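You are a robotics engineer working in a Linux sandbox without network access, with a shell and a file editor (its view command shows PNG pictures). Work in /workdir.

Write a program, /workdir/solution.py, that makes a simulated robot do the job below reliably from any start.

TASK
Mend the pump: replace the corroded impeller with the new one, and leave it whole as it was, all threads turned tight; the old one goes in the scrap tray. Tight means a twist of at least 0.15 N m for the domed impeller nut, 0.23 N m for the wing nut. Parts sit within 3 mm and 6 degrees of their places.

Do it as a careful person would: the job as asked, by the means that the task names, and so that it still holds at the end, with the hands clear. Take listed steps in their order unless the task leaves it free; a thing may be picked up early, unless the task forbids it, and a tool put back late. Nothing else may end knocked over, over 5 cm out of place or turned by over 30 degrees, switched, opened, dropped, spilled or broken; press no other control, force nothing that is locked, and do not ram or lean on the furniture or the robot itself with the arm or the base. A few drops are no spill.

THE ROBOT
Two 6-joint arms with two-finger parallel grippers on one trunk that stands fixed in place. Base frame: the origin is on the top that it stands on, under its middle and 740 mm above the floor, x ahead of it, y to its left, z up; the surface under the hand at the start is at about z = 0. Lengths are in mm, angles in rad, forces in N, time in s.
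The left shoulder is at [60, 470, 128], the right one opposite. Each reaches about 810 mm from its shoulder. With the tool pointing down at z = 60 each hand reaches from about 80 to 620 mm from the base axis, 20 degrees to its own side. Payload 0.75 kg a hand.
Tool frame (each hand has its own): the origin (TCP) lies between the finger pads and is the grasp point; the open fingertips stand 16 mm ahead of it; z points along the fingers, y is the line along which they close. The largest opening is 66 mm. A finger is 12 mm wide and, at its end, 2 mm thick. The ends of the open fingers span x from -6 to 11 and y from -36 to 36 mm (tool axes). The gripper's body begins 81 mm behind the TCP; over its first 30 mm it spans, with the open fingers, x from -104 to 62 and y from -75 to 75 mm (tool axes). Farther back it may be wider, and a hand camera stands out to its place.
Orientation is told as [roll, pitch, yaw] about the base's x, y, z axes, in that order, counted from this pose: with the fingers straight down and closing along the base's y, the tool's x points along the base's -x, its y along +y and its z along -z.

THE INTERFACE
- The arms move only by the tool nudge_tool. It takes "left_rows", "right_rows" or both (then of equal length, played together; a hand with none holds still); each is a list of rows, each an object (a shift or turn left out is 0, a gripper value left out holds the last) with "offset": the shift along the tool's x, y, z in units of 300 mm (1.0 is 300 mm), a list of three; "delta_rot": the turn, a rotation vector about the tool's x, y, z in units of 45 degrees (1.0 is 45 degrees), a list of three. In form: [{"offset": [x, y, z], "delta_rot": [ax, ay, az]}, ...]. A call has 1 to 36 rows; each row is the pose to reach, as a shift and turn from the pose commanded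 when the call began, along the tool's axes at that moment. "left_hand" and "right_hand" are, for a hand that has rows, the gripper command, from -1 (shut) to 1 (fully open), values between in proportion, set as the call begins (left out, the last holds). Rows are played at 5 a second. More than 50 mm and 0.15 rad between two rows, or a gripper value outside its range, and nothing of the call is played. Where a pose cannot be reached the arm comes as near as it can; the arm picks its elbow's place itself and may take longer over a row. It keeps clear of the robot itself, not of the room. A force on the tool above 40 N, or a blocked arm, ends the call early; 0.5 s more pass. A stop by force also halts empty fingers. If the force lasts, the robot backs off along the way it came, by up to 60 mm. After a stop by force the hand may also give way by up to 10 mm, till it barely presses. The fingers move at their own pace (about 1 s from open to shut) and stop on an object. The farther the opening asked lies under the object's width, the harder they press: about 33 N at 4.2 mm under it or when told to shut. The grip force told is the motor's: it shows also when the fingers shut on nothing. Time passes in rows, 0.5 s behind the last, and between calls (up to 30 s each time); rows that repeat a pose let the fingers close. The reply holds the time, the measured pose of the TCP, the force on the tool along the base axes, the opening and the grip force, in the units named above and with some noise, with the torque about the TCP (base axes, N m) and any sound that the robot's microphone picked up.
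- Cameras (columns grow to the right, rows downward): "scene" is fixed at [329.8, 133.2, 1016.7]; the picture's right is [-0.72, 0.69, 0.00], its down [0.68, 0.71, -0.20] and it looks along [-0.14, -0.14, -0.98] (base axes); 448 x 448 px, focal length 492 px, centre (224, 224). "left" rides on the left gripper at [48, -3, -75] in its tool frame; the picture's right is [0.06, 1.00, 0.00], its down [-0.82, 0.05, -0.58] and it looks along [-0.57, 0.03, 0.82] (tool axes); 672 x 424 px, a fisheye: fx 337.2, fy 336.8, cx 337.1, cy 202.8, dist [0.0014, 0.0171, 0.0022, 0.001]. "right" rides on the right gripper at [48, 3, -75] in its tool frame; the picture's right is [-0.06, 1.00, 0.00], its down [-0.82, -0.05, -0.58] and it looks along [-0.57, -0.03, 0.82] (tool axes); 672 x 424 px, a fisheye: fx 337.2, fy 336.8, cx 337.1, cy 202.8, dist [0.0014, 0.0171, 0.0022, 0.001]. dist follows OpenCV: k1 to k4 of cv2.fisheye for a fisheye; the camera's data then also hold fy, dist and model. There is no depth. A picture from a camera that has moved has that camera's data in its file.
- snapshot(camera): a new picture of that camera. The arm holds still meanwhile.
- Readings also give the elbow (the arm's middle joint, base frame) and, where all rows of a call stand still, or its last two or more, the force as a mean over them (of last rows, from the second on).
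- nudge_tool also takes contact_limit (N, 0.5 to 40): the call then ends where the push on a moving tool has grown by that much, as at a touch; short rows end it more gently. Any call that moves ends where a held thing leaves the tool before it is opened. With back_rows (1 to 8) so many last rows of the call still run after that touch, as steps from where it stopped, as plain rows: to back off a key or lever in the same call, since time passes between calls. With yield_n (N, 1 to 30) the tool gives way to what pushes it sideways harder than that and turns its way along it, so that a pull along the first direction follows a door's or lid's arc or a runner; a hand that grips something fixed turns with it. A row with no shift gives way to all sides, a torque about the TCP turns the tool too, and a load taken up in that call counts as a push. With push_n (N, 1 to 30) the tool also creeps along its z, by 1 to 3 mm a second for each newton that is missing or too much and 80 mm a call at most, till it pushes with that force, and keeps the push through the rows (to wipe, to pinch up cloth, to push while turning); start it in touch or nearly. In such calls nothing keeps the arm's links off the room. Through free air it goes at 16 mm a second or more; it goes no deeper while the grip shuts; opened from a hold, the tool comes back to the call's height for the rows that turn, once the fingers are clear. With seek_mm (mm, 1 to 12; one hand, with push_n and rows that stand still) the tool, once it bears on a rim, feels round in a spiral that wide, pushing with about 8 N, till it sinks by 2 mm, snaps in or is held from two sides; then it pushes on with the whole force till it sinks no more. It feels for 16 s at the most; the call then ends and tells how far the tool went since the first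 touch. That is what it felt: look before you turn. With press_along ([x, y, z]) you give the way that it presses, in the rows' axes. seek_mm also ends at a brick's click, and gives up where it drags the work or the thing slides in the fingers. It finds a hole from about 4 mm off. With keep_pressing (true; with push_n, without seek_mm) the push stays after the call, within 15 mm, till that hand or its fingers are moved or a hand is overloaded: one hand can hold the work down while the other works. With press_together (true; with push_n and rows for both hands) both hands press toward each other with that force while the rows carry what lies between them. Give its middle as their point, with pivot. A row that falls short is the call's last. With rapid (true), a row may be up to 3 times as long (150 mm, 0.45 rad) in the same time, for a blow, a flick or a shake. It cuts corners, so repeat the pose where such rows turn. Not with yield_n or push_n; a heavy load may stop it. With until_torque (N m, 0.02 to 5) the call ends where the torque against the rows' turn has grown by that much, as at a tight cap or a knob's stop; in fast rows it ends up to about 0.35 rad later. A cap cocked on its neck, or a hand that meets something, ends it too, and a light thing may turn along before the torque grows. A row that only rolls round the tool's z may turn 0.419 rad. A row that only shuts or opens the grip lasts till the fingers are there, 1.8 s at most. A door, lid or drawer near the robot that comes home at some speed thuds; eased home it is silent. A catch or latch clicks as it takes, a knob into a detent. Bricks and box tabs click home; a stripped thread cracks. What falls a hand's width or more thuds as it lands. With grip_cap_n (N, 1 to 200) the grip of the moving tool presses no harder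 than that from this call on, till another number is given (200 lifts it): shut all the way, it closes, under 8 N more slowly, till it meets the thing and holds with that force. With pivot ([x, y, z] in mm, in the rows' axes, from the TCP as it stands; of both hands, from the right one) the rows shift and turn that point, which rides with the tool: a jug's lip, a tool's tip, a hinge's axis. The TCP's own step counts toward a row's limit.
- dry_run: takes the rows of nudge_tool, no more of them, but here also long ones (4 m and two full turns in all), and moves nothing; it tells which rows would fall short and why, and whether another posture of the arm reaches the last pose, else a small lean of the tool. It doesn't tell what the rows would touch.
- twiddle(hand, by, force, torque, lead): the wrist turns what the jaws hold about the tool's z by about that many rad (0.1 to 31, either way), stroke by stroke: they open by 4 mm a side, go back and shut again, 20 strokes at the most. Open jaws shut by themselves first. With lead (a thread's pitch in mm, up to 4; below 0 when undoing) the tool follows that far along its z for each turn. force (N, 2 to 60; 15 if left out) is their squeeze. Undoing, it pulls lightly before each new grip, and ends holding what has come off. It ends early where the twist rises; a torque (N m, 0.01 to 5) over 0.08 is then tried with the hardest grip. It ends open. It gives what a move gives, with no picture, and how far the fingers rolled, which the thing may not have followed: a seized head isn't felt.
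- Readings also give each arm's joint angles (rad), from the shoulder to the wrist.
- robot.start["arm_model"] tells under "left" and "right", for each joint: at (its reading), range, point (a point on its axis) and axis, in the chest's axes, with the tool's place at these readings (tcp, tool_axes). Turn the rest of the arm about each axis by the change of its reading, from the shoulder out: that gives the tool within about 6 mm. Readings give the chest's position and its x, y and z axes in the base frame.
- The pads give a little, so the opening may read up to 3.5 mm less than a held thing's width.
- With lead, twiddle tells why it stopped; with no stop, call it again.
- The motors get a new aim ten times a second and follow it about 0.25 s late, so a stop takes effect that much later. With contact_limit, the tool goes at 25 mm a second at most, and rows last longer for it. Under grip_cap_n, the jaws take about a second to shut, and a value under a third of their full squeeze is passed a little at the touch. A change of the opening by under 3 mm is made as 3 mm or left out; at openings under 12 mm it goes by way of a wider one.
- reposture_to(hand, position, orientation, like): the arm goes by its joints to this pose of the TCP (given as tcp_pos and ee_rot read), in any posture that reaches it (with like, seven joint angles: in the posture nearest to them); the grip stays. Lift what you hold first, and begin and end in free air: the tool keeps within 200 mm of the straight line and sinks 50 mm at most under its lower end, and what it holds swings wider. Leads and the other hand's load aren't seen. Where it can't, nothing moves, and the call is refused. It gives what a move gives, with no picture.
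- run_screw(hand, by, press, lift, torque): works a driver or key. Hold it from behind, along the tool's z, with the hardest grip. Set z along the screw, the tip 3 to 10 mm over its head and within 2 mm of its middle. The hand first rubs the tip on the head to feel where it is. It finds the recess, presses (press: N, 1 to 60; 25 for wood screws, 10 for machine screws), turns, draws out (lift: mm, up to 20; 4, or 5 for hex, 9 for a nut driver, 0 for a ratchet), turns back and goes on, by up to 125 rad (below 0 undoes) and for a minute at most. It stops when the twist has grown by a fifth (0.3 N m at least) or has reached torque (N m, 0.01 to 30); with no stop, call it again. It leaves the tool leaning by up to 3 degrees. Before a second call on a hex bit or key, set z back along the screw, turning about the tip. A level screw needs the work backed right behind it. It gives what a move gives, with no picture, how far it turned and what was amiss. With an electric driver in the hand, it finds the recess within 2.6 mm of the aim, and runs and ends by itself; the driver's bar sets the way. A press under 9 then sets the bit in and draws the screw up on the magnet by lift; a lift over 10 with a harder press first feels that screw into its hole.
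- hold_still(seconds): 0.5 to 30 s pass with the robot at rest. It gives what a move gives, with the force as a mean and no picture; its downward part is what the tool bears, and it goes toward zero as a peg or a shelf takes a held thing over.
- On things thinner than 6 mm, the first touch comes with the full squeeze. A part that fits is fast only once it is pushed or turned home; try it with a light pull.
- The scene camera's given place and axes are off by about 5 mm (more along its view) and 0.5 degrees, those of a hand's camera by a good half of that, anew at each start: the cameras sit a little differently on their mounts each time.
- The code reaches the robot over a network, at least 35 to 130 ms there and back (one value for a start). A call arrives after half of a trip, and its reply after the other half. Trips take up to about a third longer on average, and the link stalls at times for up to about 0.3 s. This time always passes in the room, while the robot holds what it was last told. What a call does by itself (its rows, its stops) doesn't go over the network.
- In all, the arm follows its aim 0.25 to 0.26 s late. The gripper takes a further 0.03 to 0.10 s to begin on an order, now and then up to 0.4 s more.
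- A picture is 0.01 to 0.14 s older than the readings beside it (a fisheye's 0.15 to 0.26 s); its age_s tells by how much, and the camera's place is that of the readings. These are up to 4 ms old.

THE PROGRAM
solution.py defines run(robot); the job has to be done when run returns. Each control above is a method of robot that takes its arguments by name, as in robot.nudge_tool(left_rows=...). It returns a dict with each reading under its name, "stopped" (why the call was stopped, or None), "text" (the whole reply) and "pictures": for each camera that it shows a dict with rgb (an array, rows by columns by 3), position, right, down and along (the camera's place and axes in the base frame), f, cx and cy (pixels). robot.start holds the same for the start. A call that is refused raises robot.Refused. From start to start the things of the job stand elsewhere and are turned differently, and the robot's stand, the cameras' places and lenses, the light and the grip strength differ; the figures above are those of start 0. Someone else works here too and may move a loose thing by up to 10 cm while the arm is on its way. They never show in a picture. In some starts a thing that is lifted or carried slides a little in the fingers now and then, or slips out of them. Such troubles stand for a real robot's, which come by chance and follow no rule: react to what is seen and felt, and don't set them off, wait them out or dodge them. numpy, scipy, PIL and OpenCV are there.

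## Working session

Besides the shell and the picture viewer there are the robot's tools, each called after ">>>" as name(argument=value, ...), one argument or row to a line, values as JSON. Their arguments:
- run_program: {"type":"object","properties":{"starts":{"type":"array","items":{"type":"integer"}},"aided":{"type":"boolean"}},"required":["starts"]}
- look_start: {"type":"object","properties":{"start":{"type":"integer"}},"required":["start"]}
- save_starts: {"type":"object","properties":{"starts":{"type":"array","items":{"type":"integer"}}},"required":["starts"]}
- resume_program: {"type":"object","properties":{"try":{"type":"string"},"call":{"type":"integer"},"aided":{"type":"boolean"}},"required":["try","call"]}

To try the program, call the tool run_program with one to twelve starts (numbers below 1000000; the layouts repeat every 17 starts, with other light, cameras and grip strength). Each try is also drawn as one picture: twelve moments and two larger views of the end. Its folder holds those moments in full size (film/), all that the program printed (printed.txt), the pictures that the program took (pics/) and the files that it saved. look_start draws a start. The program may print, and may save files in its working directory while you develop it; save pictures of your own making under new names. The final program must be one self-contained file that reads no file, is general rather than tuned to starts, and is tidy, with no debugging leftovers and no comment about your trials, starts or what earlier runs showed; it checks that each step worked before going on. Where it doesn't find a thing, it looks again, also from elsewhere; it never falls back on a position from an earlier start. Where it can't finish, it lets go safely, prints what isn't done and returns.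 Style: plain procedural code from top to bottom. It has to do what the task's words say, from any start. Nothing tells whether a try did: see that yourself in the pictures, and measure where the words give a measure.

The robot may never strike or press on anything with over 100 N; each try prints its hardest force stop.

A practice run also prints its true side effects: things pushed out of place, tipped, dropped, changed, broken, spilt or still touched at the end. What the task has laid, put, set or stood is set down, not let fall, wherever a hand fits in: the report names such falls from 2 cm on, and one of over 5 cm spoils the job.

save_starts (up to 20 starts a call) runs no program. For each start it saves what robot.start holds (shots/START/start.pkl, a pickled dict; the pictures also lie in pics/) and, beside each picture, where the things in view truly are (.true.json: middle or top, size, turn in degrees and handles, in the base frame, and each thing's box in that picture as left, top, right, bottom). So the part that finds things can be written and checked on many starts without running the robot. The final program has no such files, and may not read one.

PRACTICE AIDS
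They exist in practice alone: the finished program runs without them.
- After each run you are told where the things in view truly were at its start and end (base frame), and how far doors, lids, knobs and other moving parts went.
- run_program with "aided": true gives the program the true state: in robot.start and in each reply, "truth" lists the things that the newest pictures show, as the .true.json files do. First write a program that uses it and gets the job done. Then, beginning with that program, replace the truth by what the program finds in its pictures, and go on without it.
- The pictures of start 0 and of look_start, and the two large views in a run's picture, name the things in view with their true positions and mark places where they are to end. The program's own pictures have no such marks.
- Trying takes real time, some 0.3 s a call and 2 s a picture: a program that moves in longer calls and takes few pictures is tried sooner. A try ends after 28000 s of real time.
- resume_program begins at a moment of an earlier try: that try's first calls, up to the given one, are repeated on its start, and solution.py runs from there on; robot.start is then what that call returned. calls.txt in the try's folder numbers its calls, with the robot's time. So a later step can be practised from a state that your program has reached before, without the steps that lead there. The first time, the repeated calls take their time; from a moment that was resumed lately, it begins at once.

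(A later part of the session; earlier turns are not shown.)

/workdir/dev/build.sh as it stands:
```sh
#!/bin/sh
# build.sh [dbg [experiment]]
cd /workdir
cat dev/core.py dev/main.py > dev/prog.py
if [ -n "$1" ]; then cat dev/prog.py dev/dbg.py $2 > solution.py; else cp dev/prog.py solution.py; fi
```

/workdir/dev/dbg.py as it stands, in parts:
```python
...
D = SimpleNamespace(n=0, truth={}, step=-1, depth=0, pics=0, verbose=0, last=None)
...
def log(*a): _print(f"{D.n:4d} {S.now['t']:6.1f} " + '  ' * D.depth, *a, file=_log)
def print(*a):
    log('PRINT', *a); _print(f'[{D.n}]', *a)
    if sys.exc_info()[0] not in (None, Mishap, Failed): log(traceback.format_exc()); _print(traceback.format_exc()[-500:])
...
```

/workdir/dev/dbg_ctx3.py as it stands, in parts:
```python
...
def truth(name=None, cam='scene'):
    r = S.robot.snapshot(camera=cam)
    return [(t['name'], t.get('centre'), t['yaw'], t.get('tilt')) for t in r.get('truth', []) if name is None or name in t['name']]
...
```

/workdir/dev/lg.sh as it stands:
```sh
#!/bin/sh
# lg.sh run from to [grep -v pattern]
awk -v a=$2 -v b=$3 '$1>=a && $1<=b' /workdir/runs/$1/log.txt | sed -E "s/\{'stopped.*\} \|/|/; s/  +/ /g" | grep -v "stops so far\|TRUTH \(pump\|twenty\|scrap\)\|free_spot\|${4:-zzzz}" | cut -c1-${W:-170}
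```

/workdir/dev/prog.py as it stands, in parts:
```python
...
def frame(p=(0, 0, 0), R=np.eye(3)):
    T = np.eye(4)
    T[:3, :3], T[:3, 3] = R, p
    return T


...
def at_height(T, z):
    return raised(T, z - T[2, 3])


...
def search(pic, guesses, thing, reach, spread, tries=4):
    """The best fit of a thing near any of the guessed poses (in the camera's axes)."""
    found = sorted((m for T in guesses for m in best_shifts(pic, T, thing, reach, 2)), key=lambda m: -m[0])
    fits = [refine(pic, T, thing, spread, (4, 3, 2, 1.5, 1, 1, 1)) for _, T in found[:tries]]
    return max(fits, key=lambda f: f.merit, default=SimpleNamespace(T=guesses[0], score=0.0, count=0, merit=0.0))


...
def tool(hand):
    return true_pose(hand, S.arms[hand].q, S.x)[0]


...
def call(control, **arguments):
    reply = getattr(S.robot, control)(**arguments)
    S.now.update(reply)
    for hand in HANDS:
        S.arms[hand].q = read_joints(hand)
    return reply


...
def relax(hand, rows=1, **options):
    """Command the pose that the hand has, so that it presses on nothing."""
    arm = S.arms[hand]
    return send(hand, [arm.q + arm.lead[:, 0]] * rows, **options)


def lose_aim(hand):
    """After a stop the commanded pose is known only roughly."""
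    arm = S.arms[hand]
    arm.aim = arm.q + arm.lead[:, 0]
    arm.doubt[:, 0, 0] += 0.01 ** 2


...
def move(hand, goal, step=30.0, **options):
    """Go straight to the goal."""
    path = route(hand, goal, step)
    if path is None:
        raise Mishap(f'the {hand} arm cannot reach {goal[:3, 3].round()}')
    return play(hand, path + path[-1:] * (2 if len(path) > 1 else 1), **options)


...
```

```bash
cd /workdir/dev; W=200 ./lg.sh 067_start356 436 505 "stroke\|free_spot\|fit " | head -120
```

```text
 436 838.6 ======== step 8 push_on casing cpu 55
 436 838.6 - plan casing left None => [None, inf] 
 436 838.6 - plan casing right None => [ns, 1.07] 
 436 838.6 > take casing right ns
 437 842.6 - travel right [ 143.7 -258.4 101.4] yaw 0.2 lean 0.0 55 => None | r [ 143.4 -254.9 103.4] yaw 0.9 lean 1.2 q6 1.25 F [-0.7, -0.1, 0.3] T [-0.04, 0.02, -0.01] w 54.8 g 0.1
 438 842.6 - see_loose pic438 casing => True 
 439 844.5 - travel right [ 143.3 -258. 67.7] yaw 0.3 lean 0.0 55 => None | r [ 144.3 -258.3 66.8] yaw 0.4 lean 0.1 q6 1.23 F [-0.1, -0.7, 1.3] T [-0.08, -0.01, 0.02] w 54.8 g 0.1
 440 844.5 - see_loose pic440 casing => True 
 444 849.7 - trim right [ 143.4 -257.7 51.8] yaw 0.3 lean 0.0 1.00 => None | miss [-0.3 -0.5 -1.1 -0.5 0.1 0.3]
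 445 849.7 TRUTH blue pump casing (128.0, -257.0, 29.0, 91.0, 0)
 445 851.4 - shut_on right 35.30 2.50 => None r [ 143.9 -257.5 52.9] yaw 0.0 lean 0.6 q6 1.24 F [-0.5, -0.4, -0.9] T [-0.15, -0.06, 0.03] w 35.3 g 32.2
 447 851.4 TRUTH blue pump casing (127.0, -258.0, 72.0, 90.0, 0)
 447 853.6 - target_now casing None => [ 91.8 -70.5 96. ] yaw 89.7 lean 0.0 
 447 853.6 > line_up casing <lambda> 142.00
 448 853.6 TRUTH blue pump casing (105.0, -235.0, 29.0, 86.0, 0)
 448 853.6 !! stopped in row 9 (right hand): the held thing left the tool; the commanded pose is now the measured one ['heard: thud', 'stopped in row 9 (right hand): the held thing left the tool; the 
 448 856.1 PRINT Mishap: the casing has slipped out of the fingers.
 448 856.1 > back_off
 448 856.1 > hunt casing
 449 857.1 - travel left [310.1 399.5 320. ] yaw -0.0 lean 0.0 => None | l [309.9 399.1 318.1] yaw 0.0 lean 0.1 q6 0.29 F [-1.3, -0.2, -1.4] T [0.0, -0.04, 0.08] w 42.0 g 0.0
 450 860.2 - travel right [ 309.9 -399.5 320. ] yaw -0.0 lean 0.0 => None | r [ 309.5 -400.5 316.2] yaw 0.2 lean 1.5 q6 0.31 F [-1.3, -0.1, -1.4] T [-0.01, -0.04, -0.04] w 0.0 g 25.7
 451 860.2 - newcomers casing => [[ 117.8 -226.8 40. ]] 
 451 860.2 > inspect casing
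 452 864.5 - travel right [ 117.8 -226.8 98. ] yaw 30.0 lean 0.0 55 => None | r [ 117.6 -221.8 100.5] yaw 30.5 lean 1.3 q6 0.88 F [-0.2, -0.1, 1.5] T [0.0, 0.04, 0.01] w 54.7 g 0.1
 453 864.5 - see_loose pic453 casing => True 
 453 864.5 - plan casing left None => [None, inf] 
 453 864.5 - plan casing right None => [ns, 1.21] 
 453 864.5 > take casing right ns
 454 868.5 - travel right [ 120.4 -236.2 101.9] yaw -3.8 lean 0.0 55 => None | r [ 119.5 -237.4 101.3] yaw -4.1 lean 0.3 q6 1.43 F [0.1, -1.2, 0.6] T [0.0, 0.01, 0.0] w 54.7 g 0.1
 455 868.5 - see_loose pic455 casing => True 
 456 870.5 - travel right [ 120.5 -235.9 67.7] yaw -3.8 lean 0.0 55 => None | r [ 120.2 -236.2 67.4] yaw -3.6 lean 0.2 q6 1.42 F [-0.3, 1.6, 0.9] T [0.0, 0.02, -0.01] w 54.7 g 0.2
 457 870.5 - see_loose pic457 casing => True 
 462 876.6 - trim right [ 121. -235.8 51.5] yaw -4.0 lean 0.0 1.00 => None | miss [ 0.2 0.9 -0.4 0.4 0.1 0.2]
 463 876.6 TRUTH blue pump casing (105.0, -236.0, 29.0, 86.0, 0)
 463 878.3 - shut_on right 35.30 2.50 => None r [ 120.6 -236.5 52. ] yaw -4.3 lean 0.4 q6 1.44 F [0.4, -0.1, -0.2] T [0.01, -0.05, -0.02] w 35.2 g 32.6
 465 878.3 TRUTH blue pump casing (105.0, -235.0, 74.0, 86.0, 0)
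 465 880.5 - target_now casing None => [ 91.8 -70.5 96. ] yaw 89.7 lean 0.0 
 465 880.5 > line_up casing <lambda> 142.00
 466 880.5 TRUTH blue pump casing (106.0, -233.0, 29.0, 87.0, 0)
 466 880.5 !! stopped in row 4 (right hand): the held thing left the tool; the commanded pose is now the measured one ['stopped in row 4 (right hand): the held thing left the tool; the commanded pose 
 466 882.0 PRINT Mishap: the casing has slipped out of the fingers.
 466 882.0 > back_off
 466 882.0 > hunt casing
 467 883.0 - travel left [310.1 399.5 320. ] yaw -0.0 lean 0.0 => None | l [310.5 399.8 320.9] yaw 0.1 lean 0.4 q6 0.29 F [-0.4, -0.2, -0.1] T [-0.02, -0.04, 0.01] w 42.0 g 0.1
 468 885.7 - travel right [ 309.9 -399.5 320. ] yaw -0.0 lean 0.0 => None | r [ 308.8 -399.1 316.6] yaw 0.1 lean 0.9 q6 0.32 F [-0.3, -0.2, -1.3] T [0.01, -0.03, -0.01] w 0.0 g 23.6
 469 885.7 - newcomers casing => [[ 117.9 -225. 40. ]] 
 469 885.7 > inspect casing
 470 890.5 - travel right [ 117.9 -225. 98. ] yaw 60.0 lean 0.0 55 => None | r [ 120.1 -221.2 99.5] yaw 60.6 lean 1.0 q6 0.34 F [0.0, -0.1, 0.4] T [-0.05, 0.04, 0.04] w 55.3 g 0.0
 471 890.5 - see_loose pic471 casing => True 
 471 890.5 - plan casing left None => [None, inf] 
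 471 890.5 - plan casing right None => [ns, 1.29] 
 471 890.5 > take casing right ns
 472 895.7 - travel right [ 121.2 -234.4 101.3] yaw -3.5 lean 0.0 55 => None | r [ 120.3 -234.6 101.7] yaw -4.1 lean 0.5 q6 1.43 F [-0.4, -0.3, 1.0] T [-0.06, 0.0, -0.02] w 55.3 g 0.1
 473 895.7 - see_loose pic473 casing => True 
 474 897.6 - travel right [ 121. -234.2 67.9] yaw -3.7 lean 0.0 55 => None | r [ 121.5 -234.5 67.3] yaw -3.7 lean 0.1 q6 1.43 F [0.3, -1.0, -0.1] T [-0.02, -0.06, 0.02] w 55.3 g 0.0
 475 897.6 - see_loose pic475 casing => True 
 478 901.6 - trim right [ 121. -234.8 50.7] yaw -3.8 lean 0.0 1.00 => None | miss [-0.4 -0.2 0.1 0.4 0.2 -0. ]
 479 901.6 TRUTH blue pump casing (105.0, -233.0, 29.0, 87.0, 0)
 479 903.2 - shut_on right 35.30 2.50 => None r [ 121.3 -234.2 50.7] yaw -3.9 lean 0.4 q6 1.44 F [-0.9, -0.2, 0.2] T [0.02, -0.04, 0.02] w 35.2 g 33.3
 481 903.2 TRUTH blue pump casing (106.0, -232.0, 73.0, 87.0, 0)
 481 905.5 - target_now casing None => [ 91.8 -70.5 96. ] yaw 89.7 lean 0.0 
 481 905.5 > line_up casing <lambda> 142.00
 482 905.5 TRUTH blue pump casing (105.0, -232.0, 29.0, 87.0, 0)
 482 905.5 !! stopped in row 6 (right hand): the held thing left the tool; the commanded pose is now the measured one ['heard: thud', 'stopped in row 6 (right hand): the held thing left the tool; the 
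 482 907.2 PRINT Mishap: the casing has slipped out of the fingers.
 482 907.2 > back_off
 482 907.2 > hunt casing
 483 908.2 - travel left [310.1 399.5 320. ] yaw -0.0 lean 0.0 => None | l [309.7 399.7 318.9] yaw 0.1 lean 0.2 q6 0.29 F [0.6, -1.0, 1.7] T [0.0, -0.01, 0.04] w 42.0 g 0.1
 484 910.9 - travel right [ 309.9 -399.5 320. ] yaw -0.0 lean 0.0 => None | r [ 310. -397.3 318.6] yaw -0.1 lean 0.8 q6 0.33 F [-1.0, -0.7, -0.9] T [0.0, 0.0, -0.02] w 0.0 g 25.7
 485 910.9 - newcomers casing => [[ 117.1 -223.7 40. ]] 
 485 910.9 > inspect casing
 486 915.2 - travel right [ 117.1 -223.7 98. ] yaw -0.0 lean 0.0 55 => None | r [ 121. -223.3 98.6] yaw 0.7 lean 0.8 q6 1.38 F [0.1, 0.2, 0.2] T [0.0, 0.03, -0.01] w 55.5 g 0.1
 487 915.2 - see_loose pic487 casing => True 
 487 915.2 - plan casing left None => [None, inf] 
 487 915.2 - plan casing right None => [ns, 1.34] 
 487 915.2 > take casing right ns
 488 917.3 - travel right [ 119.9 -233.3 101.8] yaw -2.9 lean 0.0 55 => None | r [ 118.9 -232.5 103. ] yaw -2.7 lean 0.1 q6 1.42 F [0.6, 1.4, -0.7] T [0.03, -0.05, 0.01] w 55.5 g 0.0
 489 917.3 - see_loose pic489 casing => True 
 490 919.2 - travel right [ 120.1 -233.1 67.7] yaw -2.9 lean 0.0 55 => None | r [ 119.5 -232.9 67.4] yaw -3.2 lean 0.1 q6 1.42 F [0.3, 0.4, 0.1] T [0.0, 0.03, -0.01] w 55.5 g 0.0
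 491 919.2 - see_loose pic491 casing => True 
 494 923.4 - trim right [ 120.3 -232.7 51.6] yaw -3.1 lean 0.0 1.00 => None | miss [ 0.7 -0. -0.9 -0.2 -0.4 0.5]
 495 925.0 - shut_on right 35.30 2.50 => None r [ 120.4 -233.2 52.6] yaw -3.6 lean 0.3 q6 1.42 F [0.5, -0.2, 0.5] T [-0.17, -0.01, 0.01] w 35.2 g 32.2
 497 925.0 TRUTH blue pump casing (104.0, -234.0, 72.0, 87.0, 0)
 497 927.5 - target_now casing None => [ 91.8 -70.5 96. ] yaw 89.7 lean 0.0 
 497 927.5 > line_up casing <lambda> 142.00
 498 927.5 TRUTH blue pump casing (68.0, -206.0, 186.0, 90.0, 1)
 498 930.0 - travel right [ 83.8 -205.1 211.6] yaw -0.8 lean 0.5 => None | r [ 82.9 -206. 210.6] yaw -0.8 lean 0.6 q6 1.54 F [0.8, -2.0, -3.1] T [0.02, -0.04, 0.01] w 35.2 g 32.8
 499 930.0 TRUTH blue pump casing (68.0, -206.0, 187.0, 90.0, 0)
 500 930.0 TRUTH blue pump casing (78.0, -70.0, 172.0, 93.0, 1)
 500 934.3 - travel right [ 94.5 -70.5 205.8] yaw -0.9 lean 0.5 => None | r [ 93.6 -70.6 202.1] yaw -0.8 lean 1.0 q6 1.54 F [-0.4, -1.3, -3.4] T [0.04, 0.01, 0.02] w 35.2 g 32.7
 502 934.3 TRUTH blue pump casing (80.0, -68.0, 172.0, 90.0, 0)
 502 936.0 - travel right [ 94.9 -70.7 201.4] yaw -4.3 lean 1.9 => None | r [ 96.1 -69.7 201.2] yaw -4.0 lean 1.6 q6 1.58 F [0.4, 2.3, -1.7] T [0.0, -0.04, 0.01] w 35.2 g 32.4
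 504 936.0 TRUTH blue pump casing (79.0, -68.0, 171.0, 90.0, 1)
 505 937.7 TRUTH blue pump casing (80.0, -70.0, 170.0, 90.0, 1)
```

View /workdir/runs/067_start351/film.png

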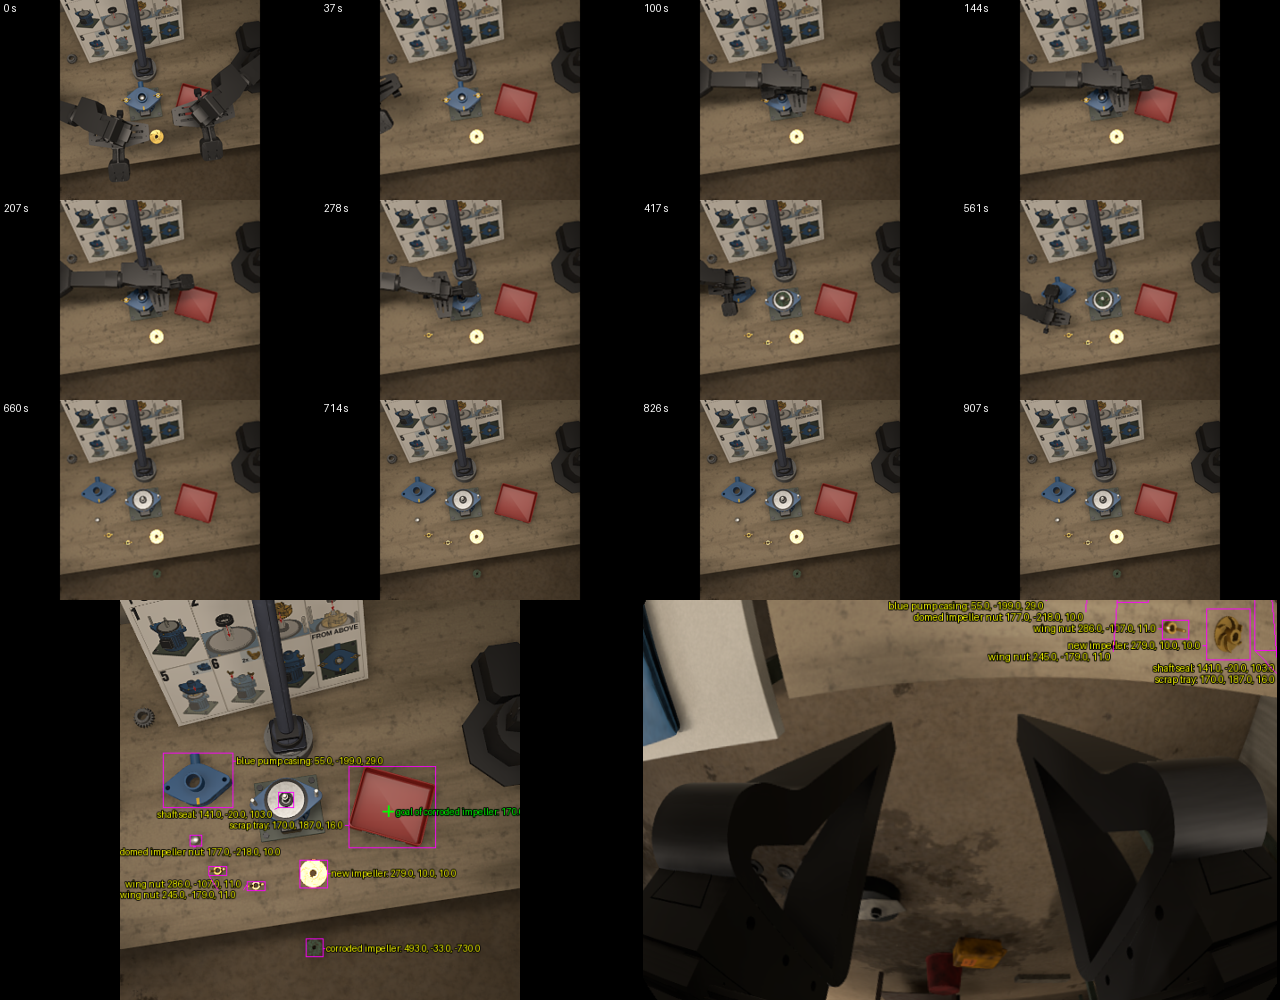

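```bash
cd /workdir/runs; ls 040_start102; cat 040_start102/printed.txt | head; tail -5 040_start102/calls.txt | cut -c1-200; cd /workdir/dev; cat s26.py | head -40; grep -l "slipped out" ../runs/0[3-6]*/log.txt | wc -l
```

```text
calls.txt
film
film.png
pics
printed.txt
solution.py
Mishap: the new impeller slipped out of the fingers.
Stopped: the new impeller is nowhere to be seen. Not done: fit the new impeller; screw the domed nut on; put the casing back; screw a wing nut on; screw a wing nut on.
325 673.5 s nudge_tool
326 673.5 s snapshot
327 674.3 s snapshot
328 682.3 s nudge_tool
329 683.3 s nudge_tool
# all calls without a gripper command where the width changed by >1.5 while gripping
import pickle,glob,numpy as np,os
for d in sorted(glob.glob('/workdir/runs/0[3-9]*_start*')):
    if not os.path.exists(d+'/replies.pkl'): continue
    f=open(d+'/replies.pkl','rb'); last={}; shut={}
    while True:
        try: n,name,args,r=pickle.load(f)
        except EOFError: break
        if name=='snapshot': continue
        for h in ('left','right'):
            w=r.get(h+'_width')
            if w is None: continue
            if h+'_hand' in args: shut[h]=args[h+'_hand']<=-1; 
            elif shut.get(h) and h in last and (abs(w-last[h])>1.5 or r.get('stopped') and 'left the tool' in r['stopped'] and h+'_rows' in args):
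                rows=args.get(h+'_rows') or [{}]
                rolling=abs(rows[-1].get('delta_rot',[0,0,0])[2])>0.1 and np.linalg.norm(rows[-1].get('offset',[0,0,0]))*300<2
                if not rolling: print(d[14:],n,h,last[h],'->',w,'z',r[h+'_tcp_pos'][2],'LEFT' if r.get('stopped') and 'left the tool' in r['stopped'] else r.get('stopped'))
            last[h]=w
32
```

```bash
cd /workdir/dev; cat > s38.py <<'E'
import re, glob, os
for f in sorted(glob.glob('../runs/0[2-6]*/log.txt')):
    L = open(f).read().split('\n')
    if not L[0].strip().startswith(('0 ', '1 ')): continue
    last = {}
    for i, l in enumerate(L):
        m = re.search(r'Mishap: the (.*) has slipped out', l)
        if m:
            name = {'casing': 'blue pump casing', 'domed nut': 'domed impeller nut'}.get(m[1], m[1])
            n = int(l.split()[0])
            before = [x for x in L[:i] if 'TRUTH ' + name in x and int(x.split()[0]) < n]
            after = [x for x in L if 'TRUTH ' + name in x and n <= int(x.split()[0]) <= n + 4]
            step = [x for x in L[:i] if '==== step' in x][-1].split('step')[1][:14]
            g = lambda x: x.split(name)[1].strip().replace('.0', '')
            print(f.split('/')[2], n, step, name[:9], g(before[-1]) if before else '', '->', g(after[-1]) if after else '')
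E
python s38.py
```

```text
058_start331 289  5 scrap corro corroded  (160, 70, 117, -85, 1) -> (160, 70, 117, -86, 0)
061_start341 264  4 lay_aside d domed imp (160, 69, 155, -46, 1) -> (250, 104, 10, 16, 90)
061_start344 91  1 lay_aside w wing nut (160, 128, 138, -90, 0) -> (255, 104, 11, 89, 0)
061_start344 187  3 lay_aside c blue pump (171, 70, 125, -90, 0) -> (171, 71, 125, -90, 0)
061_start344 460  9 screw_on wi wing nut (58, 230, 11, 90, 1) -> (54, 228, 11, -1, 0)
061_start347 318  6 push_on new new impel (133, -138, 48, 71, 1) -> (212, -26, 10, -93, 0)
063_start324 320  4 lay_aside d domed imp (236, 284, 10, -158, 90) -> (226, 239, 10, 83, 0)
066_start341 436  7 screw_on do domed imp (190, 268, 71, 11, 26) -> (243, 306, 10, -57, 90)
067_start349 114  1 lay_aside w wing nut (141, -11, 163, -88, 0) -> (140, -128, 138, 90, 0)
067_start351 313  5 scrap corro corroded  (140, -19, 144, 90, 1) -> (493, -33, -730, 119, 180)
067_start356 448  8 push_on cas blue pump (127, -258, 72, 90, 0) -> (105, -235, 29, 86, 0)
067_start356 466  8 push_on cas blue pump (105, -235, 74, 86, 0) -> (106, -233, 29, 87, 0)
067_start356 482  8 push_on cas blue pump (106, -232, 73, 87, 0) -> (105, -232, 29, 87, 0)
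```

```bash
cd /workdir/dev; sed -i "s/Mishap: the (.\*) has slipped out/Mishap: the (.*?)(?: has)? slipped out/" s38.py; python s38.py | grep -v "blue pump"
```

```text
025_start0 135  1 lay_aside w wing nut (193, -269, 78, 60, 0) -> (193, -269, 11, 61, 0)
025_start0 269  2 lay_aside w wing nut (255, -210, 46, -144, 0) -> (243, -198, 8, -139, 90)
026_start0 285  5 scrap corro corroded  (139, -69, 148, 90, 1) -> (81, 10, 18, 129, 17)
028_start0 339  6 push_on new new impel (140, -70, 149, 90, 1) -> (140, -70, 117, 90, 0)
032_start1 276  5 scrap corro corroded  (258, -268, 120, 172, 1) -> (260, -269, 14, 172, 0)
033_start16 276  5 scrap corro corroded  (90, -68, 144, 93, 1) -> (45, 110, 10, 71, 0)
034_start16 303  5 scrap corro corroded  (9, 260, 117, -1, 2) -> (12, 309, 14, 4, 0)
034_start22 352  7 screw_on do domed imp (161, 72, 167, -25, 2) -> (182, 268, 10, -22, 0)
034_start22 596  10 screw_on w wing nut (251, 291, 56, -118, 1) -> (160, 12, 138, 28, 0)
038_start29 330  6 push_on new new impel (284, 265, 55, 14, 0) -> (276, 286, 10, -17, 0)
038_start29 544  9 screw_on wi wing nut (168, -280, 58, -91, 1) -> (268, -142, 11, 88, 0)
038_start30 549  10 screw_on w wing nut (239, 248, 55, 31, 0) -> (178, 156, 11, 49, 0)
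039_start45 496  9 screw_on wi wing nut (245, -178, 55, -90, 0) -> (210, -110, 11, -62, 0)
046_start200 268  5 scrap corro corroded  (159, 70, 145, -90, 1) -> (59, 45, 10, 74, 180)
046_start201 521  9 screw_on wi wing nut (158, -88, 172, -49, 1) -> (63, -185, 11, -24, 0)
046_start213 296  5 scrap corro corroded  (140, -70, 117, 97, 1) -> (140, -70, 117, 88, 0)
046_start254 154  2 lay_aside w wing nut (19, -240, 11, 120, 0) -> (220, -330, 11, 80, 0)
046_start254 266  5 scrap corro corroded  (90, -69, 142, 90, 1) -> (52, -23, 92, 154, 162)
048_start304 88  1 lay_aside w wing nut (160, 128, 138, -90, 0) -> (239, 321, 11, 67, 0)
048_start306 279  5 scrap corro corroded  (140, -70, 117, 90, 0) -> (140, -70, 117, 89, 0)
049_start313 97  1 lay_aside w wing nut (160, 14, 157, 92, 1) -> (216, 190, 11, 82, 0)
049_start313 165  2 lay_aside w wing nut (159, 130, 157, 93, 2) -> (252, 321, 11, 94, 0)
049_start318 504  9 screw_on wi wing nut (166, -280, 60, -91, 1) -> (271, -142, 11, -91, 0)
049_start319 290  5 scrap corro corroded  (160, 69, 140, -90, 1) -> (196, -131, 10, -112, 0)
049_start319 503  9 screw_on wi wing nut (162, 13, 174, 49, 1) -> (53, 221, 53, 26, 14)
050_start319 502  9 screw_on wi wing nut (161, 13, 176, 49, 0) -> (242, 77, 7, -71, 121)
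051_start319 498  9 screw_on wi wing nut (131, 287, 11, -60, 0) -> (184, 358, 8, 94, 90)
051_start319 524  9 screw_on wi wing nut (213, 358, 40, 93, 89) -> (130, 285, 11, -68, 0)
052_start319 580  9 screw_on wi wing nut (54, 211, 74, -86, 107) -> (51, 203, 8, -72, 90)
057_start330 97  1 lay_aside w wing nut (160, 128, 138, -90, 0) -> (191, 231, 11, 61, 0)
057_start330 173  2 lay_aside w wing nut (159, 131, 160, 91, 3) -> (191, 231, 11, 61, 0)
057_start330 281  5 scrap corro corroded  (160, 70, 117, -92, 0) -> (160, 70, 117, -90, 0)
057_start330 356  7 screw_on do domed imp (32, 199, 52, -53, 0) -> (216, 152, 10, 15, 90)
057_start330 406  7 screw_on do domed imp (12, 186, 40, 122, 90) -> (-31, 194, 10, -78, 90)
057_start334 294  5 scrap corro corroded  (140, -16, 147, 90, 1) -> (44, 56, 10, 9, 180)
058_start331 289  5 scrap corro corroded  (160, 70, 117, -85, 1) -> (160, 70, 117, -86, 0)
061_start341 264  4 lay_aside d domed imp (160, 69, 155, -46, 1) -> (250, 104, 10, 16, 90)
061_start344 91  1 lay_aside w wing nut (160, 128, 138, -90, 0) -> (255, 104, 11, 89, 0)
061_start344 460  9 screw_on wi wing nut (58, 230, 11, 90, 1) -> (54, 228, 11, -1, 0)
061_start347 318  6 push_on new new impel (133, -138, 48, 71, 1) -> (212, -26, 10, -93, 0)
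063_start324 320  4 lay_aside d domed imp (236, 284, 10, -158, 90) -> (226, 239, 10, 83, 0)
066_start341 436  7 screw_on do domed imp (190, 268, 71, 11, 26) -> (243, 306, 10, -57, 90)
067_start349 114  1 lay_aside w wing nut (141, -11, 163, -88, 0) -> (140, -128, 138, 90, 0)
067_start351 313  5 scrap corro corroded  (140, -19, 144, 90, 1) -> (493, -33, -730, 119, 180)
```

View /workdir/runs/040_start102/film.png

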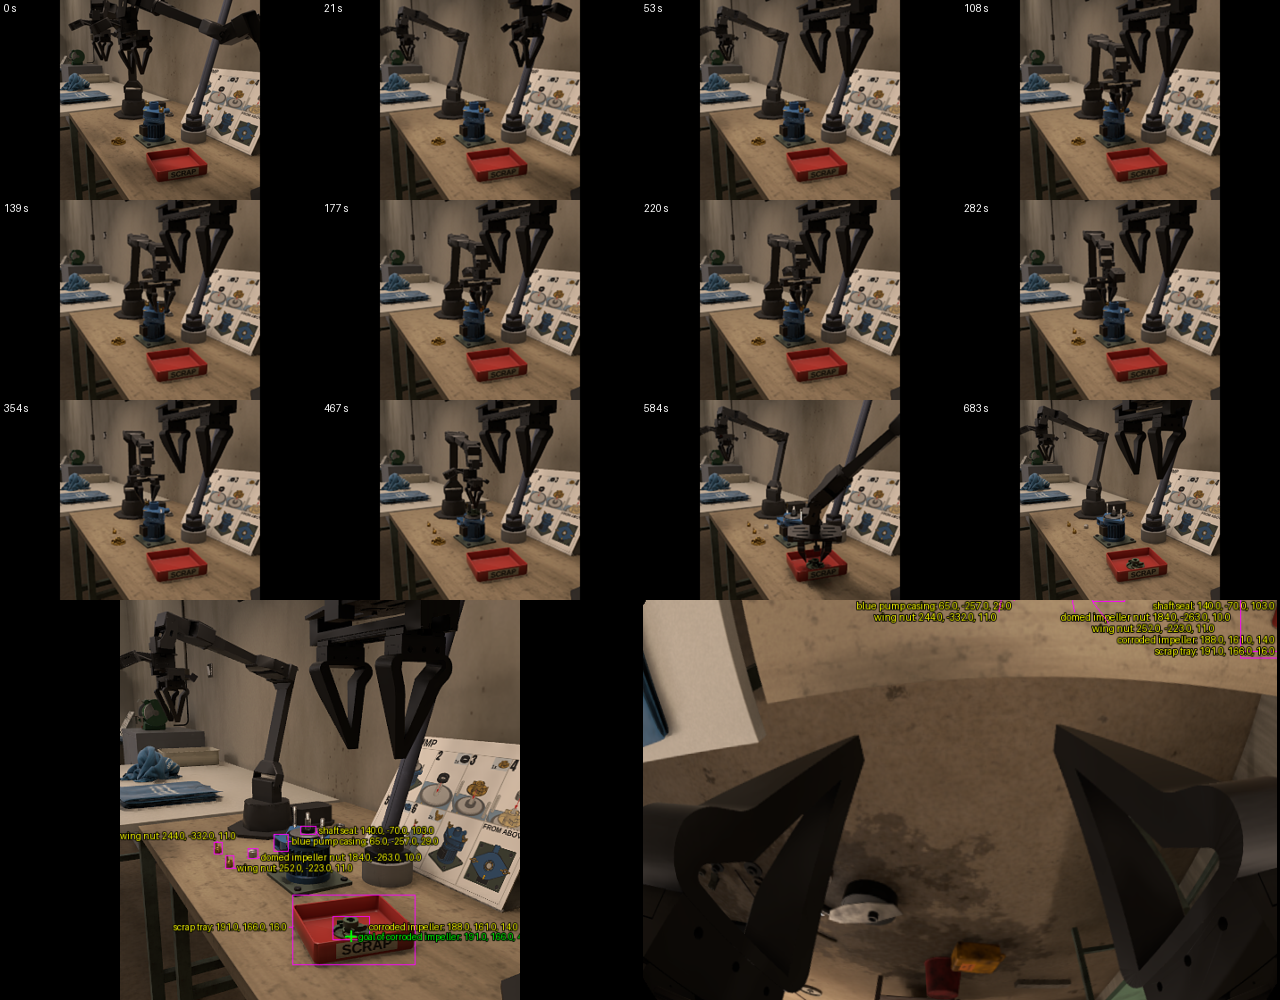

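```bash
cd /workdir/dev; cat > x38.py <<'E'
RESUME = ('067_start351', 301, 5)
LAST = 5
def prepare():
    jobs = open('/workdir/dev/jobs.txt').read().split('\n')
    open('/workdir/dev/jobs.txt', 'w').write('\n'.join(jobs[1:]))
    a, r = map(float, jobs[0].split())
    hand = 'left'
    call('hold_still', seconds=0.5); lose_aim(hand)
    start = at_height(tool(hand), 190.5)
    move(hand, start, free=False)
    move(hand, frame([r * np.cos(np.radians(a)), r * np.sin(np.radians(a)), 0]) @ start, free=False)
    relax(hand, 4, opening=42)
    call('hold_still', seconds=1.5)
    move(hand, frame([60, 200, 100]) @ start, 45, free=False)
    r_ = call('snapshot', camera='scene')
    open('/workdir/dev/drops.txt', 'a').write(f"{jobs[0]} {D.truth.get('corroded impeller', [None])[-1]}\n")
E
python - <<'E'
open('/workdir/dev/jobs.txt','w').write('\n'.join(f'{a} {r}' for a in (90, 65, 40) for r in (20, 32, 44, 56, 68, 80)))
E
rm -f drops.txt; ./build.sh dbg dev/x38.py
```

```text
(no output)
```

>>> resume_program(
  try="067_start351",
  call=312,
  aided=true,
)

```text
start 351: the program ran to its end; ended at 598 s after 3 calls; force stops 0; side effects: none; picture: runs/068_start351/film.png
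truly, at the start (base frame, mm): new impeller middle [279.0, 10.0, 10.0], turned -32.0 degrees; blue pump casing middle [128.0, -20.0, 125.0], turned 90.0 degrees; domed impeller nut middle [140.0, -20.0, 136.0], turned 90.0 degrees; wing nut middle [140.0, -78.0, 138.0], turned 90.0 degrees; wing nut middle [140.0, 38.0, 138.0], turned 90.0 degrees; corroded impeller middle [140.0, -20.0, 117.0], turned 90.0 degrees; scrap top [170.0, 187.0, 4.0], turned 66.0 degrees; scrap tray middle [170.0, 187.0, 16.0], turned 66.0 degrees
truly, at the end (base frame, mm): new impeller middle [279.0, 10.0, 10.0], turned -32.0 degrees; blue pump casing middle [55.0, -199.0, 29.0], turned 90.0 degrees; domed impeller nut middle [177.0, -218.0, 10.0], turned 126.0 degrees; wing nut middle [286.0, -107.0, 11.0], turned -91.0 degrees; wing nut middle [245.0, -179.0, 11.0], turned -91.0 degrees; corroded impeller middle [140.0, -20.0, 117.0], turned 89.0 degrees; scrap top [170.0, 187.0, 4.0], turned 66.0 degrees; scrap tray middle [170.0, 187.0, 16.0], turned 66.0 degrees; pump leaflet middle [-189.0, -31.0, 133.0], turned 96.0 degrees; twenty tooth gear middle [-100.0, -300.0, 10.0], turned 98.0 degrees
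[304] Stopped: stopped in row 1 (left hand): the held thing left the tool; the commanded pose is now the measured one. Not done: put the corroded impeller in the scrap tray; fit the new impeller; screw the domed nut on; put the casing back; screw a wing nut on; screw a wing nut on.
end t 597.9 calls 304 cpu 1
```

>>> resume_program(
  try="067_start351",
  call=312,
  aided=true,
)

```text
start 351: the program ran to its end; ended at 598 s after 3 calls; force stops 0; side effects: none; picture: runs/069_start351/film.png
truly, at the start (base frame, mm): new impeller middle [279.0, 10.0, 10.0], turned -32.0 degrees; blue pump casing middle [128.0, -20.0, 125.0], turned 90.0 degrees; domed impeller nut middle [140.0, -20.0, 136.0], turned 90.0 degrees; wing nut middle [140.0, -78.0, 138.0], turned 90.0 degrees; wing nut middle [140.0, 38.0, 138.0], turned 90.0 degrees; corroded impeller middle [140.0, -20.0, 117.0], turned 90.0 degrees; scrap top [170.0, 187.0, 4.0], turned 66.0 degrees; scrap tray middle [170.0, 187.0, 16.0], turned 66.0 degrees
truly, at the end (base frame, mm): new impeller middle [279.0, 10.0, 10.0], turned -32.0 degrees; blue pump casing middle [55.0, -199.0, 29.0], turned 90.0 degrees; domed impeller nut middle [177.0, -218.0, 10.0], turned 126.0 degrees; wing nut middle [286.0, -107.0, 11.0], turned -91.0 degrees; wing nut middle [245.0, -179.0, 11.0], turned -91.0 degrees; corroded impeller middle [140.0, -20.0, 117.0], turned 90.0 degrees; scrap top [170.0, 187.0, 4.0], turned 66.0 degrees; scrap tray middle [170.0, 187.0, 16.0], turned 66.0 degrees; pump leaflet middle [-189.0, -31.0, 133.0], turned 96.0 degrees; twenty tooth gear middle [-100.0, -300.0, 10.0], turned 98.0 degrees
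[304] Stopped: stopped in row 1 (left hand): the held thing left the tool; the commanded pose is now the measured one. Not done: put the corroded impeller in the scrap tray; fit the new impeller; screw the domed nut on; put the casing back; screw a wing nut on; screw a wing nut on.
end t 597.9 calls 304 cpu 1
```

```bash
cd /workdir/dev; cat drops.txt; cat ../runs/069*/log.txt | cut -c1-200
```

```text
   0  594.6    fit pump pic score 0.00 n 0 [140.7 -16.6 165.1] yaw -60.4 lean 9.7 off 
   0  594.6    fit pump pic score 0.00 n 0 [ 301.5 -397.4  319.8] yaw 4.2 lean 3.4 off 
   0  594.6        TRUTH new impeller (279.0, 10.0, 10.0, -32.0, 0)
   0  594.6        TRUTH blue pump casing (55.0, -199.0, 29.0, 90.0, 0)
   0  594.6        TRUTH domed impeller nut (177.0, -218.0, 10.0, 126.0, 0)
   0  594.6        TRUTH wing nut (286.0, -107.0, 11.0, -91.0, 0)
   0  594.6        TRUTH wing nut (245.0, -179.0, 11.0, -91.0, 0)
   0  594.6        TRUTH corroded impeller (140.0, -19.0, 144.0, 90.0, 1)
   0  594.6        TRUTH scrap tray (170.0, 187.0, 16.0, 66.0, 0)
   0  594.6        TRUTH pump leaflet (-189.0, -31.0, 133.0, 96.0, 0)
   0  594.6        TRUTH twenty tooth gear (-100.0, -300.0, 10.0, 98.0, 0)
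 303  595.8        TRUTH corroded impeller (138.0, -21.0, 138.0, 90.0, 3)
 304  596.7        TRUTH corroded impeller (140.0, -20.0, 117.0, 90.0, 0)
 304  596.7        !! stopped in row 1 (left hand): the held thing left the tool; the commanded pose is now the measured one ['stopped in row 1 (left hand): the held thing left the tool; the commanded
 304  597.9  PRINT Stopped: stopped in row 1 (left hand): the held thing left the tool; the commanded pose is now the measured one. Not done: put the corroded impeller in the scrap tray; fit the new icat: drops.txt: No such file or directory
```

```bash
cd /workdir/dev; grep -n "==== step [56]" ../runs/067_start352/log.txt; n=$(grep "==== step 5" ../runs/067_start352/log.txt | awk '{print $1}'); W=150 ./lg.sh 067_start352 $n $((n+16)) "fit "
```

```text
456: 324  611.4  ======== step 5 scrap corroded impeller cpu 39
500: 354  656.9  ======== step 6 push_on new impeller cpu 43
 324 611.4 ======== step 5 scrap corroded impeller cpu 39
 324 611.4 - plan corroded impeller left [109.2 165.6 4. ] => [ns, 1.34] 
 324 611.4 > take corroded impeller left ns
 325 618.1 - travel left [140.1 -14.9 171.1] yaw -119.2 lean 11.5 42 => None | l [135.4 -15.9 170.4] yaw -119.3 lean 10.6 q6 -0.68 F [0.0, 0.3, 1.7] T
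 327 619.8 - travel left [139. -18.1 153.5] yaw -119.3 lean 11.5 42 => None | l [139.6 -18.2 154.7] yaw -119.4 lean 11.5 q6 -0.70 F [-0.4, -0.3, 1.2] 
 330 621.7 TRUTH corroded impeller (140.0, -20.0, 117.0, 90.0, 1)
 331 622.6 TRUTH corroded impeller (140.0, -20.0, 117.0, 91.0, 1)
 336 628.5 - trim left [137.2 -20.9 137.8] yaw -119.2 lean 11.5 1.00 => None | miss [ 0.7 -0.9 2.3 -0.5 -0.2 0.2]
 337 628.5 TRUTH corroded impeller (140.0, -20.0, 117.0, 96.0, 1)
 337 630.1 - shut_on left 22.30 2.50 => None l [137.4 -20.3 136.6] yaw -119.4 lean 11.2 q6 -0.70 F [0.4, -1.4, 0.2] T [0.0, -0.02, 0.02] w 22.3 g 32.6
 339 630.1 TRUTH corroded impeller (141.0, -20.0, 149.0, 96.0, 1)
 339 633.4 - target_now corroded impeller [109.2 165.6 4. ] => [109.2 165.6 4. ] yaw 90.0 lean 0.0 
 339 633.4 > hover corroded impeller [109.2 165.6 4. ] yaw 90.0 lean 0.0 110
 340 633.4 TRUTH corroded impeller (114.0, 167.0, 126.0, 90.0, 1)
 340 637.8 - travel left [109.5 165.8 143.4] yaw -125.6 lean 11.8 => None | l [109.2 166.3 145.8] yaw -125.6 lean 11.9 q6 -0.90 F [1.3, -2.0, -1.8] T 
```

```bash
cd /workdir/dev; sed -i "s/067_start351', 301/067_start352', 324/" x38.py; python - <<'E'
open('/workdir/dev/jobs.txt','w').write('\n'.join(f'{a} {r}' for a in (90, 65, 40) for r in (20, 32, 44, 56, 68, 80)))
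E
rm -f drops.txt; ./build.sh dbg dev/x38.py
```

```text
(no output)
```

>>> resume_program(
  try="067_start352",
  call=339,
  aided=true,
)

```text
start 352: the program ran to its end; ended at 642 s after 7 calls; force stops 0; side effects: pm impeller old was dropped, not set down; picture: runs/070_start352/film.png
truly, at the start (base frame, mm): new impeller middle [282.0, 258.0, 10.0], turned 14.0 degrees; blue pump casing middle [128.0, -20.0, 125.0], turned 90.0 degrees; domed impeller nut middle [140.0, -20.0, 136.0], turned 90.0 degrees; wing nut middle [140.0, -78.0, 138.0], turned 90.0 degrees; wing nut middle [140.0, 38.0, 138.0], turned 90.0 degrees; corroded impeller middle [140.0, -20.0, 117.0], turned 90.0 degrees; scrap top [115.0, 173.0, 4.0], turned 130.0 degrees; scrap tray middle [115.0, 173.0, 16.0], turned 130.0 degrees
truly, at the end (base frame, mm): shaft seal middle [138.0, -21.0, 103.0], turned 80.0 degrees; new impeller middle [282.0, 258.0, 10.0], turned 14.0 degrees; blue pump casing middle [67.0, -213.0, 29.0], turned 119.0 degrees; domed impeller nut middle [188.0, -210.0, 10.0], turned 8.0 degrees; wing nut middle [177.0, -289.0, 11.0], turned -91.0 degrees; wing nut middle [258.0, -160.0, 11.0], turned -91.0 degrees; corroded impeller middle [218.0, 19.0, 17.0], turned -67.0 degrees; scrap top [115.0, 173.0, 4.0], turned 130.0 degrees; scrap tray middle [115.0, 173.0, 16.0], turned 130.0 degrees
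end t 642.3 calls 331 cpu 1
```

```bash
cd /workdir/dev; cat drops.txt
```

```text
90 20 (218.0, 19.0, 17.0, -67.0, 15)
```

>>> resume_program(
  try="067_start352",
  call=339,
  aided=true,
)

```text
start 352: the program ran to its end; ended at 643 s after 7 calls; force stops 0; side effects: none; picture: runs/071_start352/film.png
truly, at the start (base frame, mm): new impeller middle [282.0, 258.0, 10.0], turned 14.0 degrees; blue pump casing middle [128.0, -20.0, 125.0], turned 90.0 degrees; domed impeller nut middle [140.0, -20.0, 136.0], turned 90.0 degrees; wing nut middle [140.0, -78.0, 138.0], turned 90.0 degrees; wing nut middle [140.0, 38.0, 138.0], turned 90.0 degrees; corroded impeller middle [140.0, -20.0, 117.0], turned 90.0 degrees; scrap top [115.0, 173.0, 4.0], turned 130.0 degrees; scrap tray middle [115.0, 173.0, 16.0], turned 130.0 degrees
truly, at the end (base frame, mm): shaft seal middle [140.0, -20.0, 103.0], turned 96.0 degrees; new impeller middle [282.0, 258.0, 10.0], turned 14.0 degrees; blue pump casing middle [67.0, -213.0, 29.0], turned 119.0 degrees; domed impeller nut middle [188.0, -210.0, 10.0], turned 8.0 degrees; wing nut middle [177.0, -289.0, 11.0], turned -91.0 degrees; wing nut middle [258.0, -160.0, 11.0], turned -91.0 degrees; corroded impeller middle [240.0, 111.0, 10.0], turned -42.0 degrees; scrap top [112.0, 179.0, 4.0], turned 131.0 degrees; scrap tray middle [112.0, 179.0, 16.0], turned 131.0 degrees
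end t 642.7 calls 331 cpu 1
```

```bash
cd /workdir/dev; cat drops.txt
```

```text
90 20 (218.0, 19.0, 17.0, -67.0, 15)
90 32 (240.0, 111.0, 10.0, -42.0, 180)
```

>>> resume_program(
  try="067_start352",
  call=339,
  aided=true,
)

```text
start 352: the program ran to its end; ended at 642 s after 7 calls; force stops 0; side effects: pm impeller old was dropped, not set down; picture: runs/072_start352/film.png
truly, at the start (base frame, mm): new impeller middle [282.0, 258.0, 10.0], turned 14.0 degrees; blue pump casing middle [128.0, -20.0, 125.0], turned 90.0 degrees; domed impeller nut middle [140.0, -20.0, 136.0], turned 90.0 degrees; wing nut middle [140.0, -78.0, 138.0], turned 90.0 degrees; wing nut middle [140.0, 38.0, 138.0], turned 90.0 degrees; corroded impeller middle [140.0, -20.0, 117.0], turned 90.0 degrees; scrap top [115.0, 173.0, 4.0], turned 130.0 degrees; scrap tray middle [115.0, 173.0, 16.0], turned 130.0 degrees
truly, at the end (base frame, mm): shaft seal middle [138.0, -21.0, 103.0], turned 91.0 degrees; new impeller middle [282.0, 258.0, 10.0], turned 14.0 degrees; blue pump casing middle [67.0, -213.0, 29.0], turned 119.0 degrees; domed impeller nut middle [188.0, -210.0, 10.0], turned 8.0 degrees; wing nut middle [177.0, -289.0, 11.0], turned -91.0 degrees; wing nut middle [258.0, -160.0, 11.0], turned -91.0 degrees; corroded impeller middle [299.0, 219.0, 11.0], turned -39.0 degrees; scrap top [115.0, 173.0, 4.0], turned 130.0 degrees; scrap tray middle [115.0, 173.0, 16.0], turned 130.0 degrees
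end t 642.4 calls 331 cpu 1
```

>>> resume_program(
  try="067_start352",
  call=339,
  aided=true,
)

```text
start 352: the program ran to its end; ended at 643 s after 7 calls; force stops 0; side effects: none; picture: runs/073_start352/film.png
truly, at the start (base frame, mm): new impeller middle [282.0, 258.0, 10.0], turned 14.0 degrees; blue pump casing middle [128.0, -20.0, 125.0], turned 90.0 degrees; domed impeller nut middle [140.0, -20.0, 136.0], turned 90.0 degrees; wing nut middle [140.0, -78.0, 138.0], turned 90.0 degrees; wing nut middle [140.0, 38.0, 138.0], turned 90.0 degrees; corroded impeller middle [140.0, -20.0, 117.0], turned 90.0 degrees; scrap top [115.0, 173.0, 4.0], turned 130.0 degrees; scrap tray middle [115.0, 173.0, 16.0], turned 130.0 degrees
truly, at the end (base frame, mm): shaft seal middle [140.0, -20.0, 103.0], turned 96.0 degrees; new impeller middle [282.0, 258.0, 10.0], turned 14.0 degrees; blue pump casing middle [67.0, -213.0, 29.0], turned 119.0 degrees; domed impeller nut middle [188.0, -210.0, 10.0], turned 8.0 degrees; wing nut middle [177.0, -289.0, 11.0], turned -91.0 degrees; wing nut middle [258.0, -160.0, 11.0], turned -91.0 degrees; corroded impeller middle [141.0, 38.0, 107.0], turned 104.0 degrees; scrap top [115.0, 173.0, 4.0], turned 130.0 degrees; scrap tray middle [115.0, 173.0, 16.0], turned 130.0 degrees
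end t 642.4 calls 331 cpu 1
```

>>> resume_program(
  try="067_start352",
  call=339,
  aided=true,
)

```text
start 352: the program ran to its end; ended at 643 s after 7 calls; force stops 0; side effects: pm impeller old was dropped, not set down; picture: runs/074_start352/film.png
truly, at the start (base frame, mm): new impeller middle [282.0, 258.0, 10.0], turned 14.0 degrees; blue pump casing middle [128.0, -20.0, 125.0], turned 90.0 degrees; domed impeller nut middle [140.0, -20.0, 136.0], turned 90.0 degrees; wing nut middle [140.0, -78.0, 138.0], turned 90.0 degrees; wing nut middle [140.0, 38.0, 138.0], turned 90.0 degrees; corroded impeller middle [140.0, -20.0, 117.0], turned 90.0 degrees; scrap top [115.0, 173.0, 4.0], turned 130.0 degrees; scrap tray middle [115.0, 173.0, 16.0], turned 130.0 degrees
truly, at the end (base frame, mm): shaft seal middle [140.0, -20.0, 103.0], turned 96.0 degrees; new impeller middle [282.0, 258.0, 10.0], turned 14.0 degrees; blue pump casing middle [67.0, -213.0, 29.0], turned 119.0 degrees; domed impeller nut middle [188.0, -210.0, 10.0], turned 8.0 degrees; wing nut middle [177.0, -289.0, 11.0], turned -91.0 degrees; wing nut middle [258.0, -160.0, 11.0], turned -91.0 degrees; corroded impeller middle [265.0, 66.0, 10.0], turned -84.0 degrees; scrap top [115.0, 174.0, 4.0], turned 130.0 degrees; scrap tray middle [115.0, 174.0, 16.0], turned 130.0 degrees
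end t 642.8 calls 331 cpu 1
```

>>> resume_program(
  try="067_start352",
  call=339,
  aided=true,
)

```text
start 352: the program ran to its end; ended at 642 s after 7 calls; force stops 0; side effects: pm impeller old was dropped, not set down; picture: runs/075_start352/film.png
truly, at the start (base frame, mm): new impeller middle [282.0, 258.0, 10.0], turned 14.0 degrees; blue pump casing middle [128.0, -20.0, 125.0], turned 90.0 degrees; domed impeller nut middle [140.0, -20.0, 136.0], turned 90.0 degrees; wing nut middle [140.0, -78.0, 138.0], turned 90.0 degrees; wing nut middle [140.0, 38.0, 138.0], turned 90.0 degrees; corroded impeller middle [140.0, -20.0, 117.0], turned 90.0 degrees; scrap top [115.0, 173.0, 4.0], turned 130.0 degrees; scrap tray middle [115.0, 173.0, 16.0], turned 130.0 degrees
truly, at the end (base frame, mm): shaft seal middle [140.0, -20.0, 103.0], turned 96.0 degrees; new impeller middle [282.0, 258.0, 10.0], turned 14.0 degrees; blue pump casing middle [67.0, -213.0, 29.0], turned 119.0 degrees; domed impeller nut middle [188.0, -210.0, 10.0], turned 8.0 degrees; wing nut middle [177.0, -289.0, 11.0], turned -91.0 degrees; wing nut middle [258.0, -160.0, 11.0], turned -91.0 degrees; corroded impeller middle [100.0, 217.0, 14.0], turned -38.0 degrees; scrap top [116.0, 173.0, 4.0], turned 130.0 degrees; scrap tray middle [116.0, 173.0, 16.0], turned 130.0 degrees
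end t 642.4 calls 331 cpu 1
```

```bash
cd /workdir/dev; cat drops.txt; python - <<'E'
open('/workdir/dev/jobs.txt','w').write('\n'.join(f'{a} {r}' for a in (40, 65) for r in (20, 32, 44, 56, 68)))
E
```

```text
90 20 (218.0, 19.0, 17.0, -67.0, 15)
90 32 (240.0, 111.0, 10.0, -42.0, 180)
90 44 (299.0, 219.0, 11.0, -39.0, 176)
90 56 (141.0, 38.0, 107.0, 104.0, 5)
90 68 (265.0, 66.0, 10.0, -84.0, 0)
90 80 (100.0, 217.0, 14.0, -38.0, 0)
```

>>> resume_program(
  try="067_start352",
  call=339,
  aided=true,
)

```text
start 352: the program ran to its end; ended at 642 s after 7 calls; force stops 0; side effects: pm impeller old on the floor; pm impeller old was dropped, not set down; picture: runs/076_start352/film.png
truly, at the start (base frame, mm): new impeller middle [282.0, 258.0, 10.0], turned 14.0 degrees; blue pump casing middle [128.0, -20.0, 125.0], turned 90.0 degrees; domed impeller nut middle [140.0, -20.0, 136.0], turned 90.0 degrees; wing nut middle [140.0, -78.0, 138.0], turned 90.0 degrees; wing nut middle [140.0, 38.0, 138.0], turned 90.0 degrees; corroded impeller middle [140.0, -20.0, 117.0], turned 90.0 degrees; scrap top [115.0, 173.0, 4.0], turned 130.0 degrees; scrap tray middle [115.0, 173.0, 16.0], turned 130.0 degrees
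truly, at the end (base frame, mm): shaft seal middle [140.0, -20.0, 103.0], turned 96.0 degrees; new impeller middle [282.0, 258.0, 10.0], turned 14.0 degrees; blue pump casing middle [67.0, -213.0, 29.0], turned 119.0 degrees; domed impeller nut middle [188.0, -210.0, 10.0], turned 8.0 degrees; wing nut middle [177.0, -289.0, 11.0], turned -91.0 degrees; wing nut middle [258.0, -160.0, 11.0], turned -91.0 degrees; corroded impeller middle [627.0, -192.0, -730.0], turned 14.0 degrees; scrap top [115.0, 173.0, 4.0], turned 130.0 degrees; scrap tray middle [115.0, 173.0, 16.0], turned 130.0 degrees
end t 642.2 calls 331 cpu 1
```

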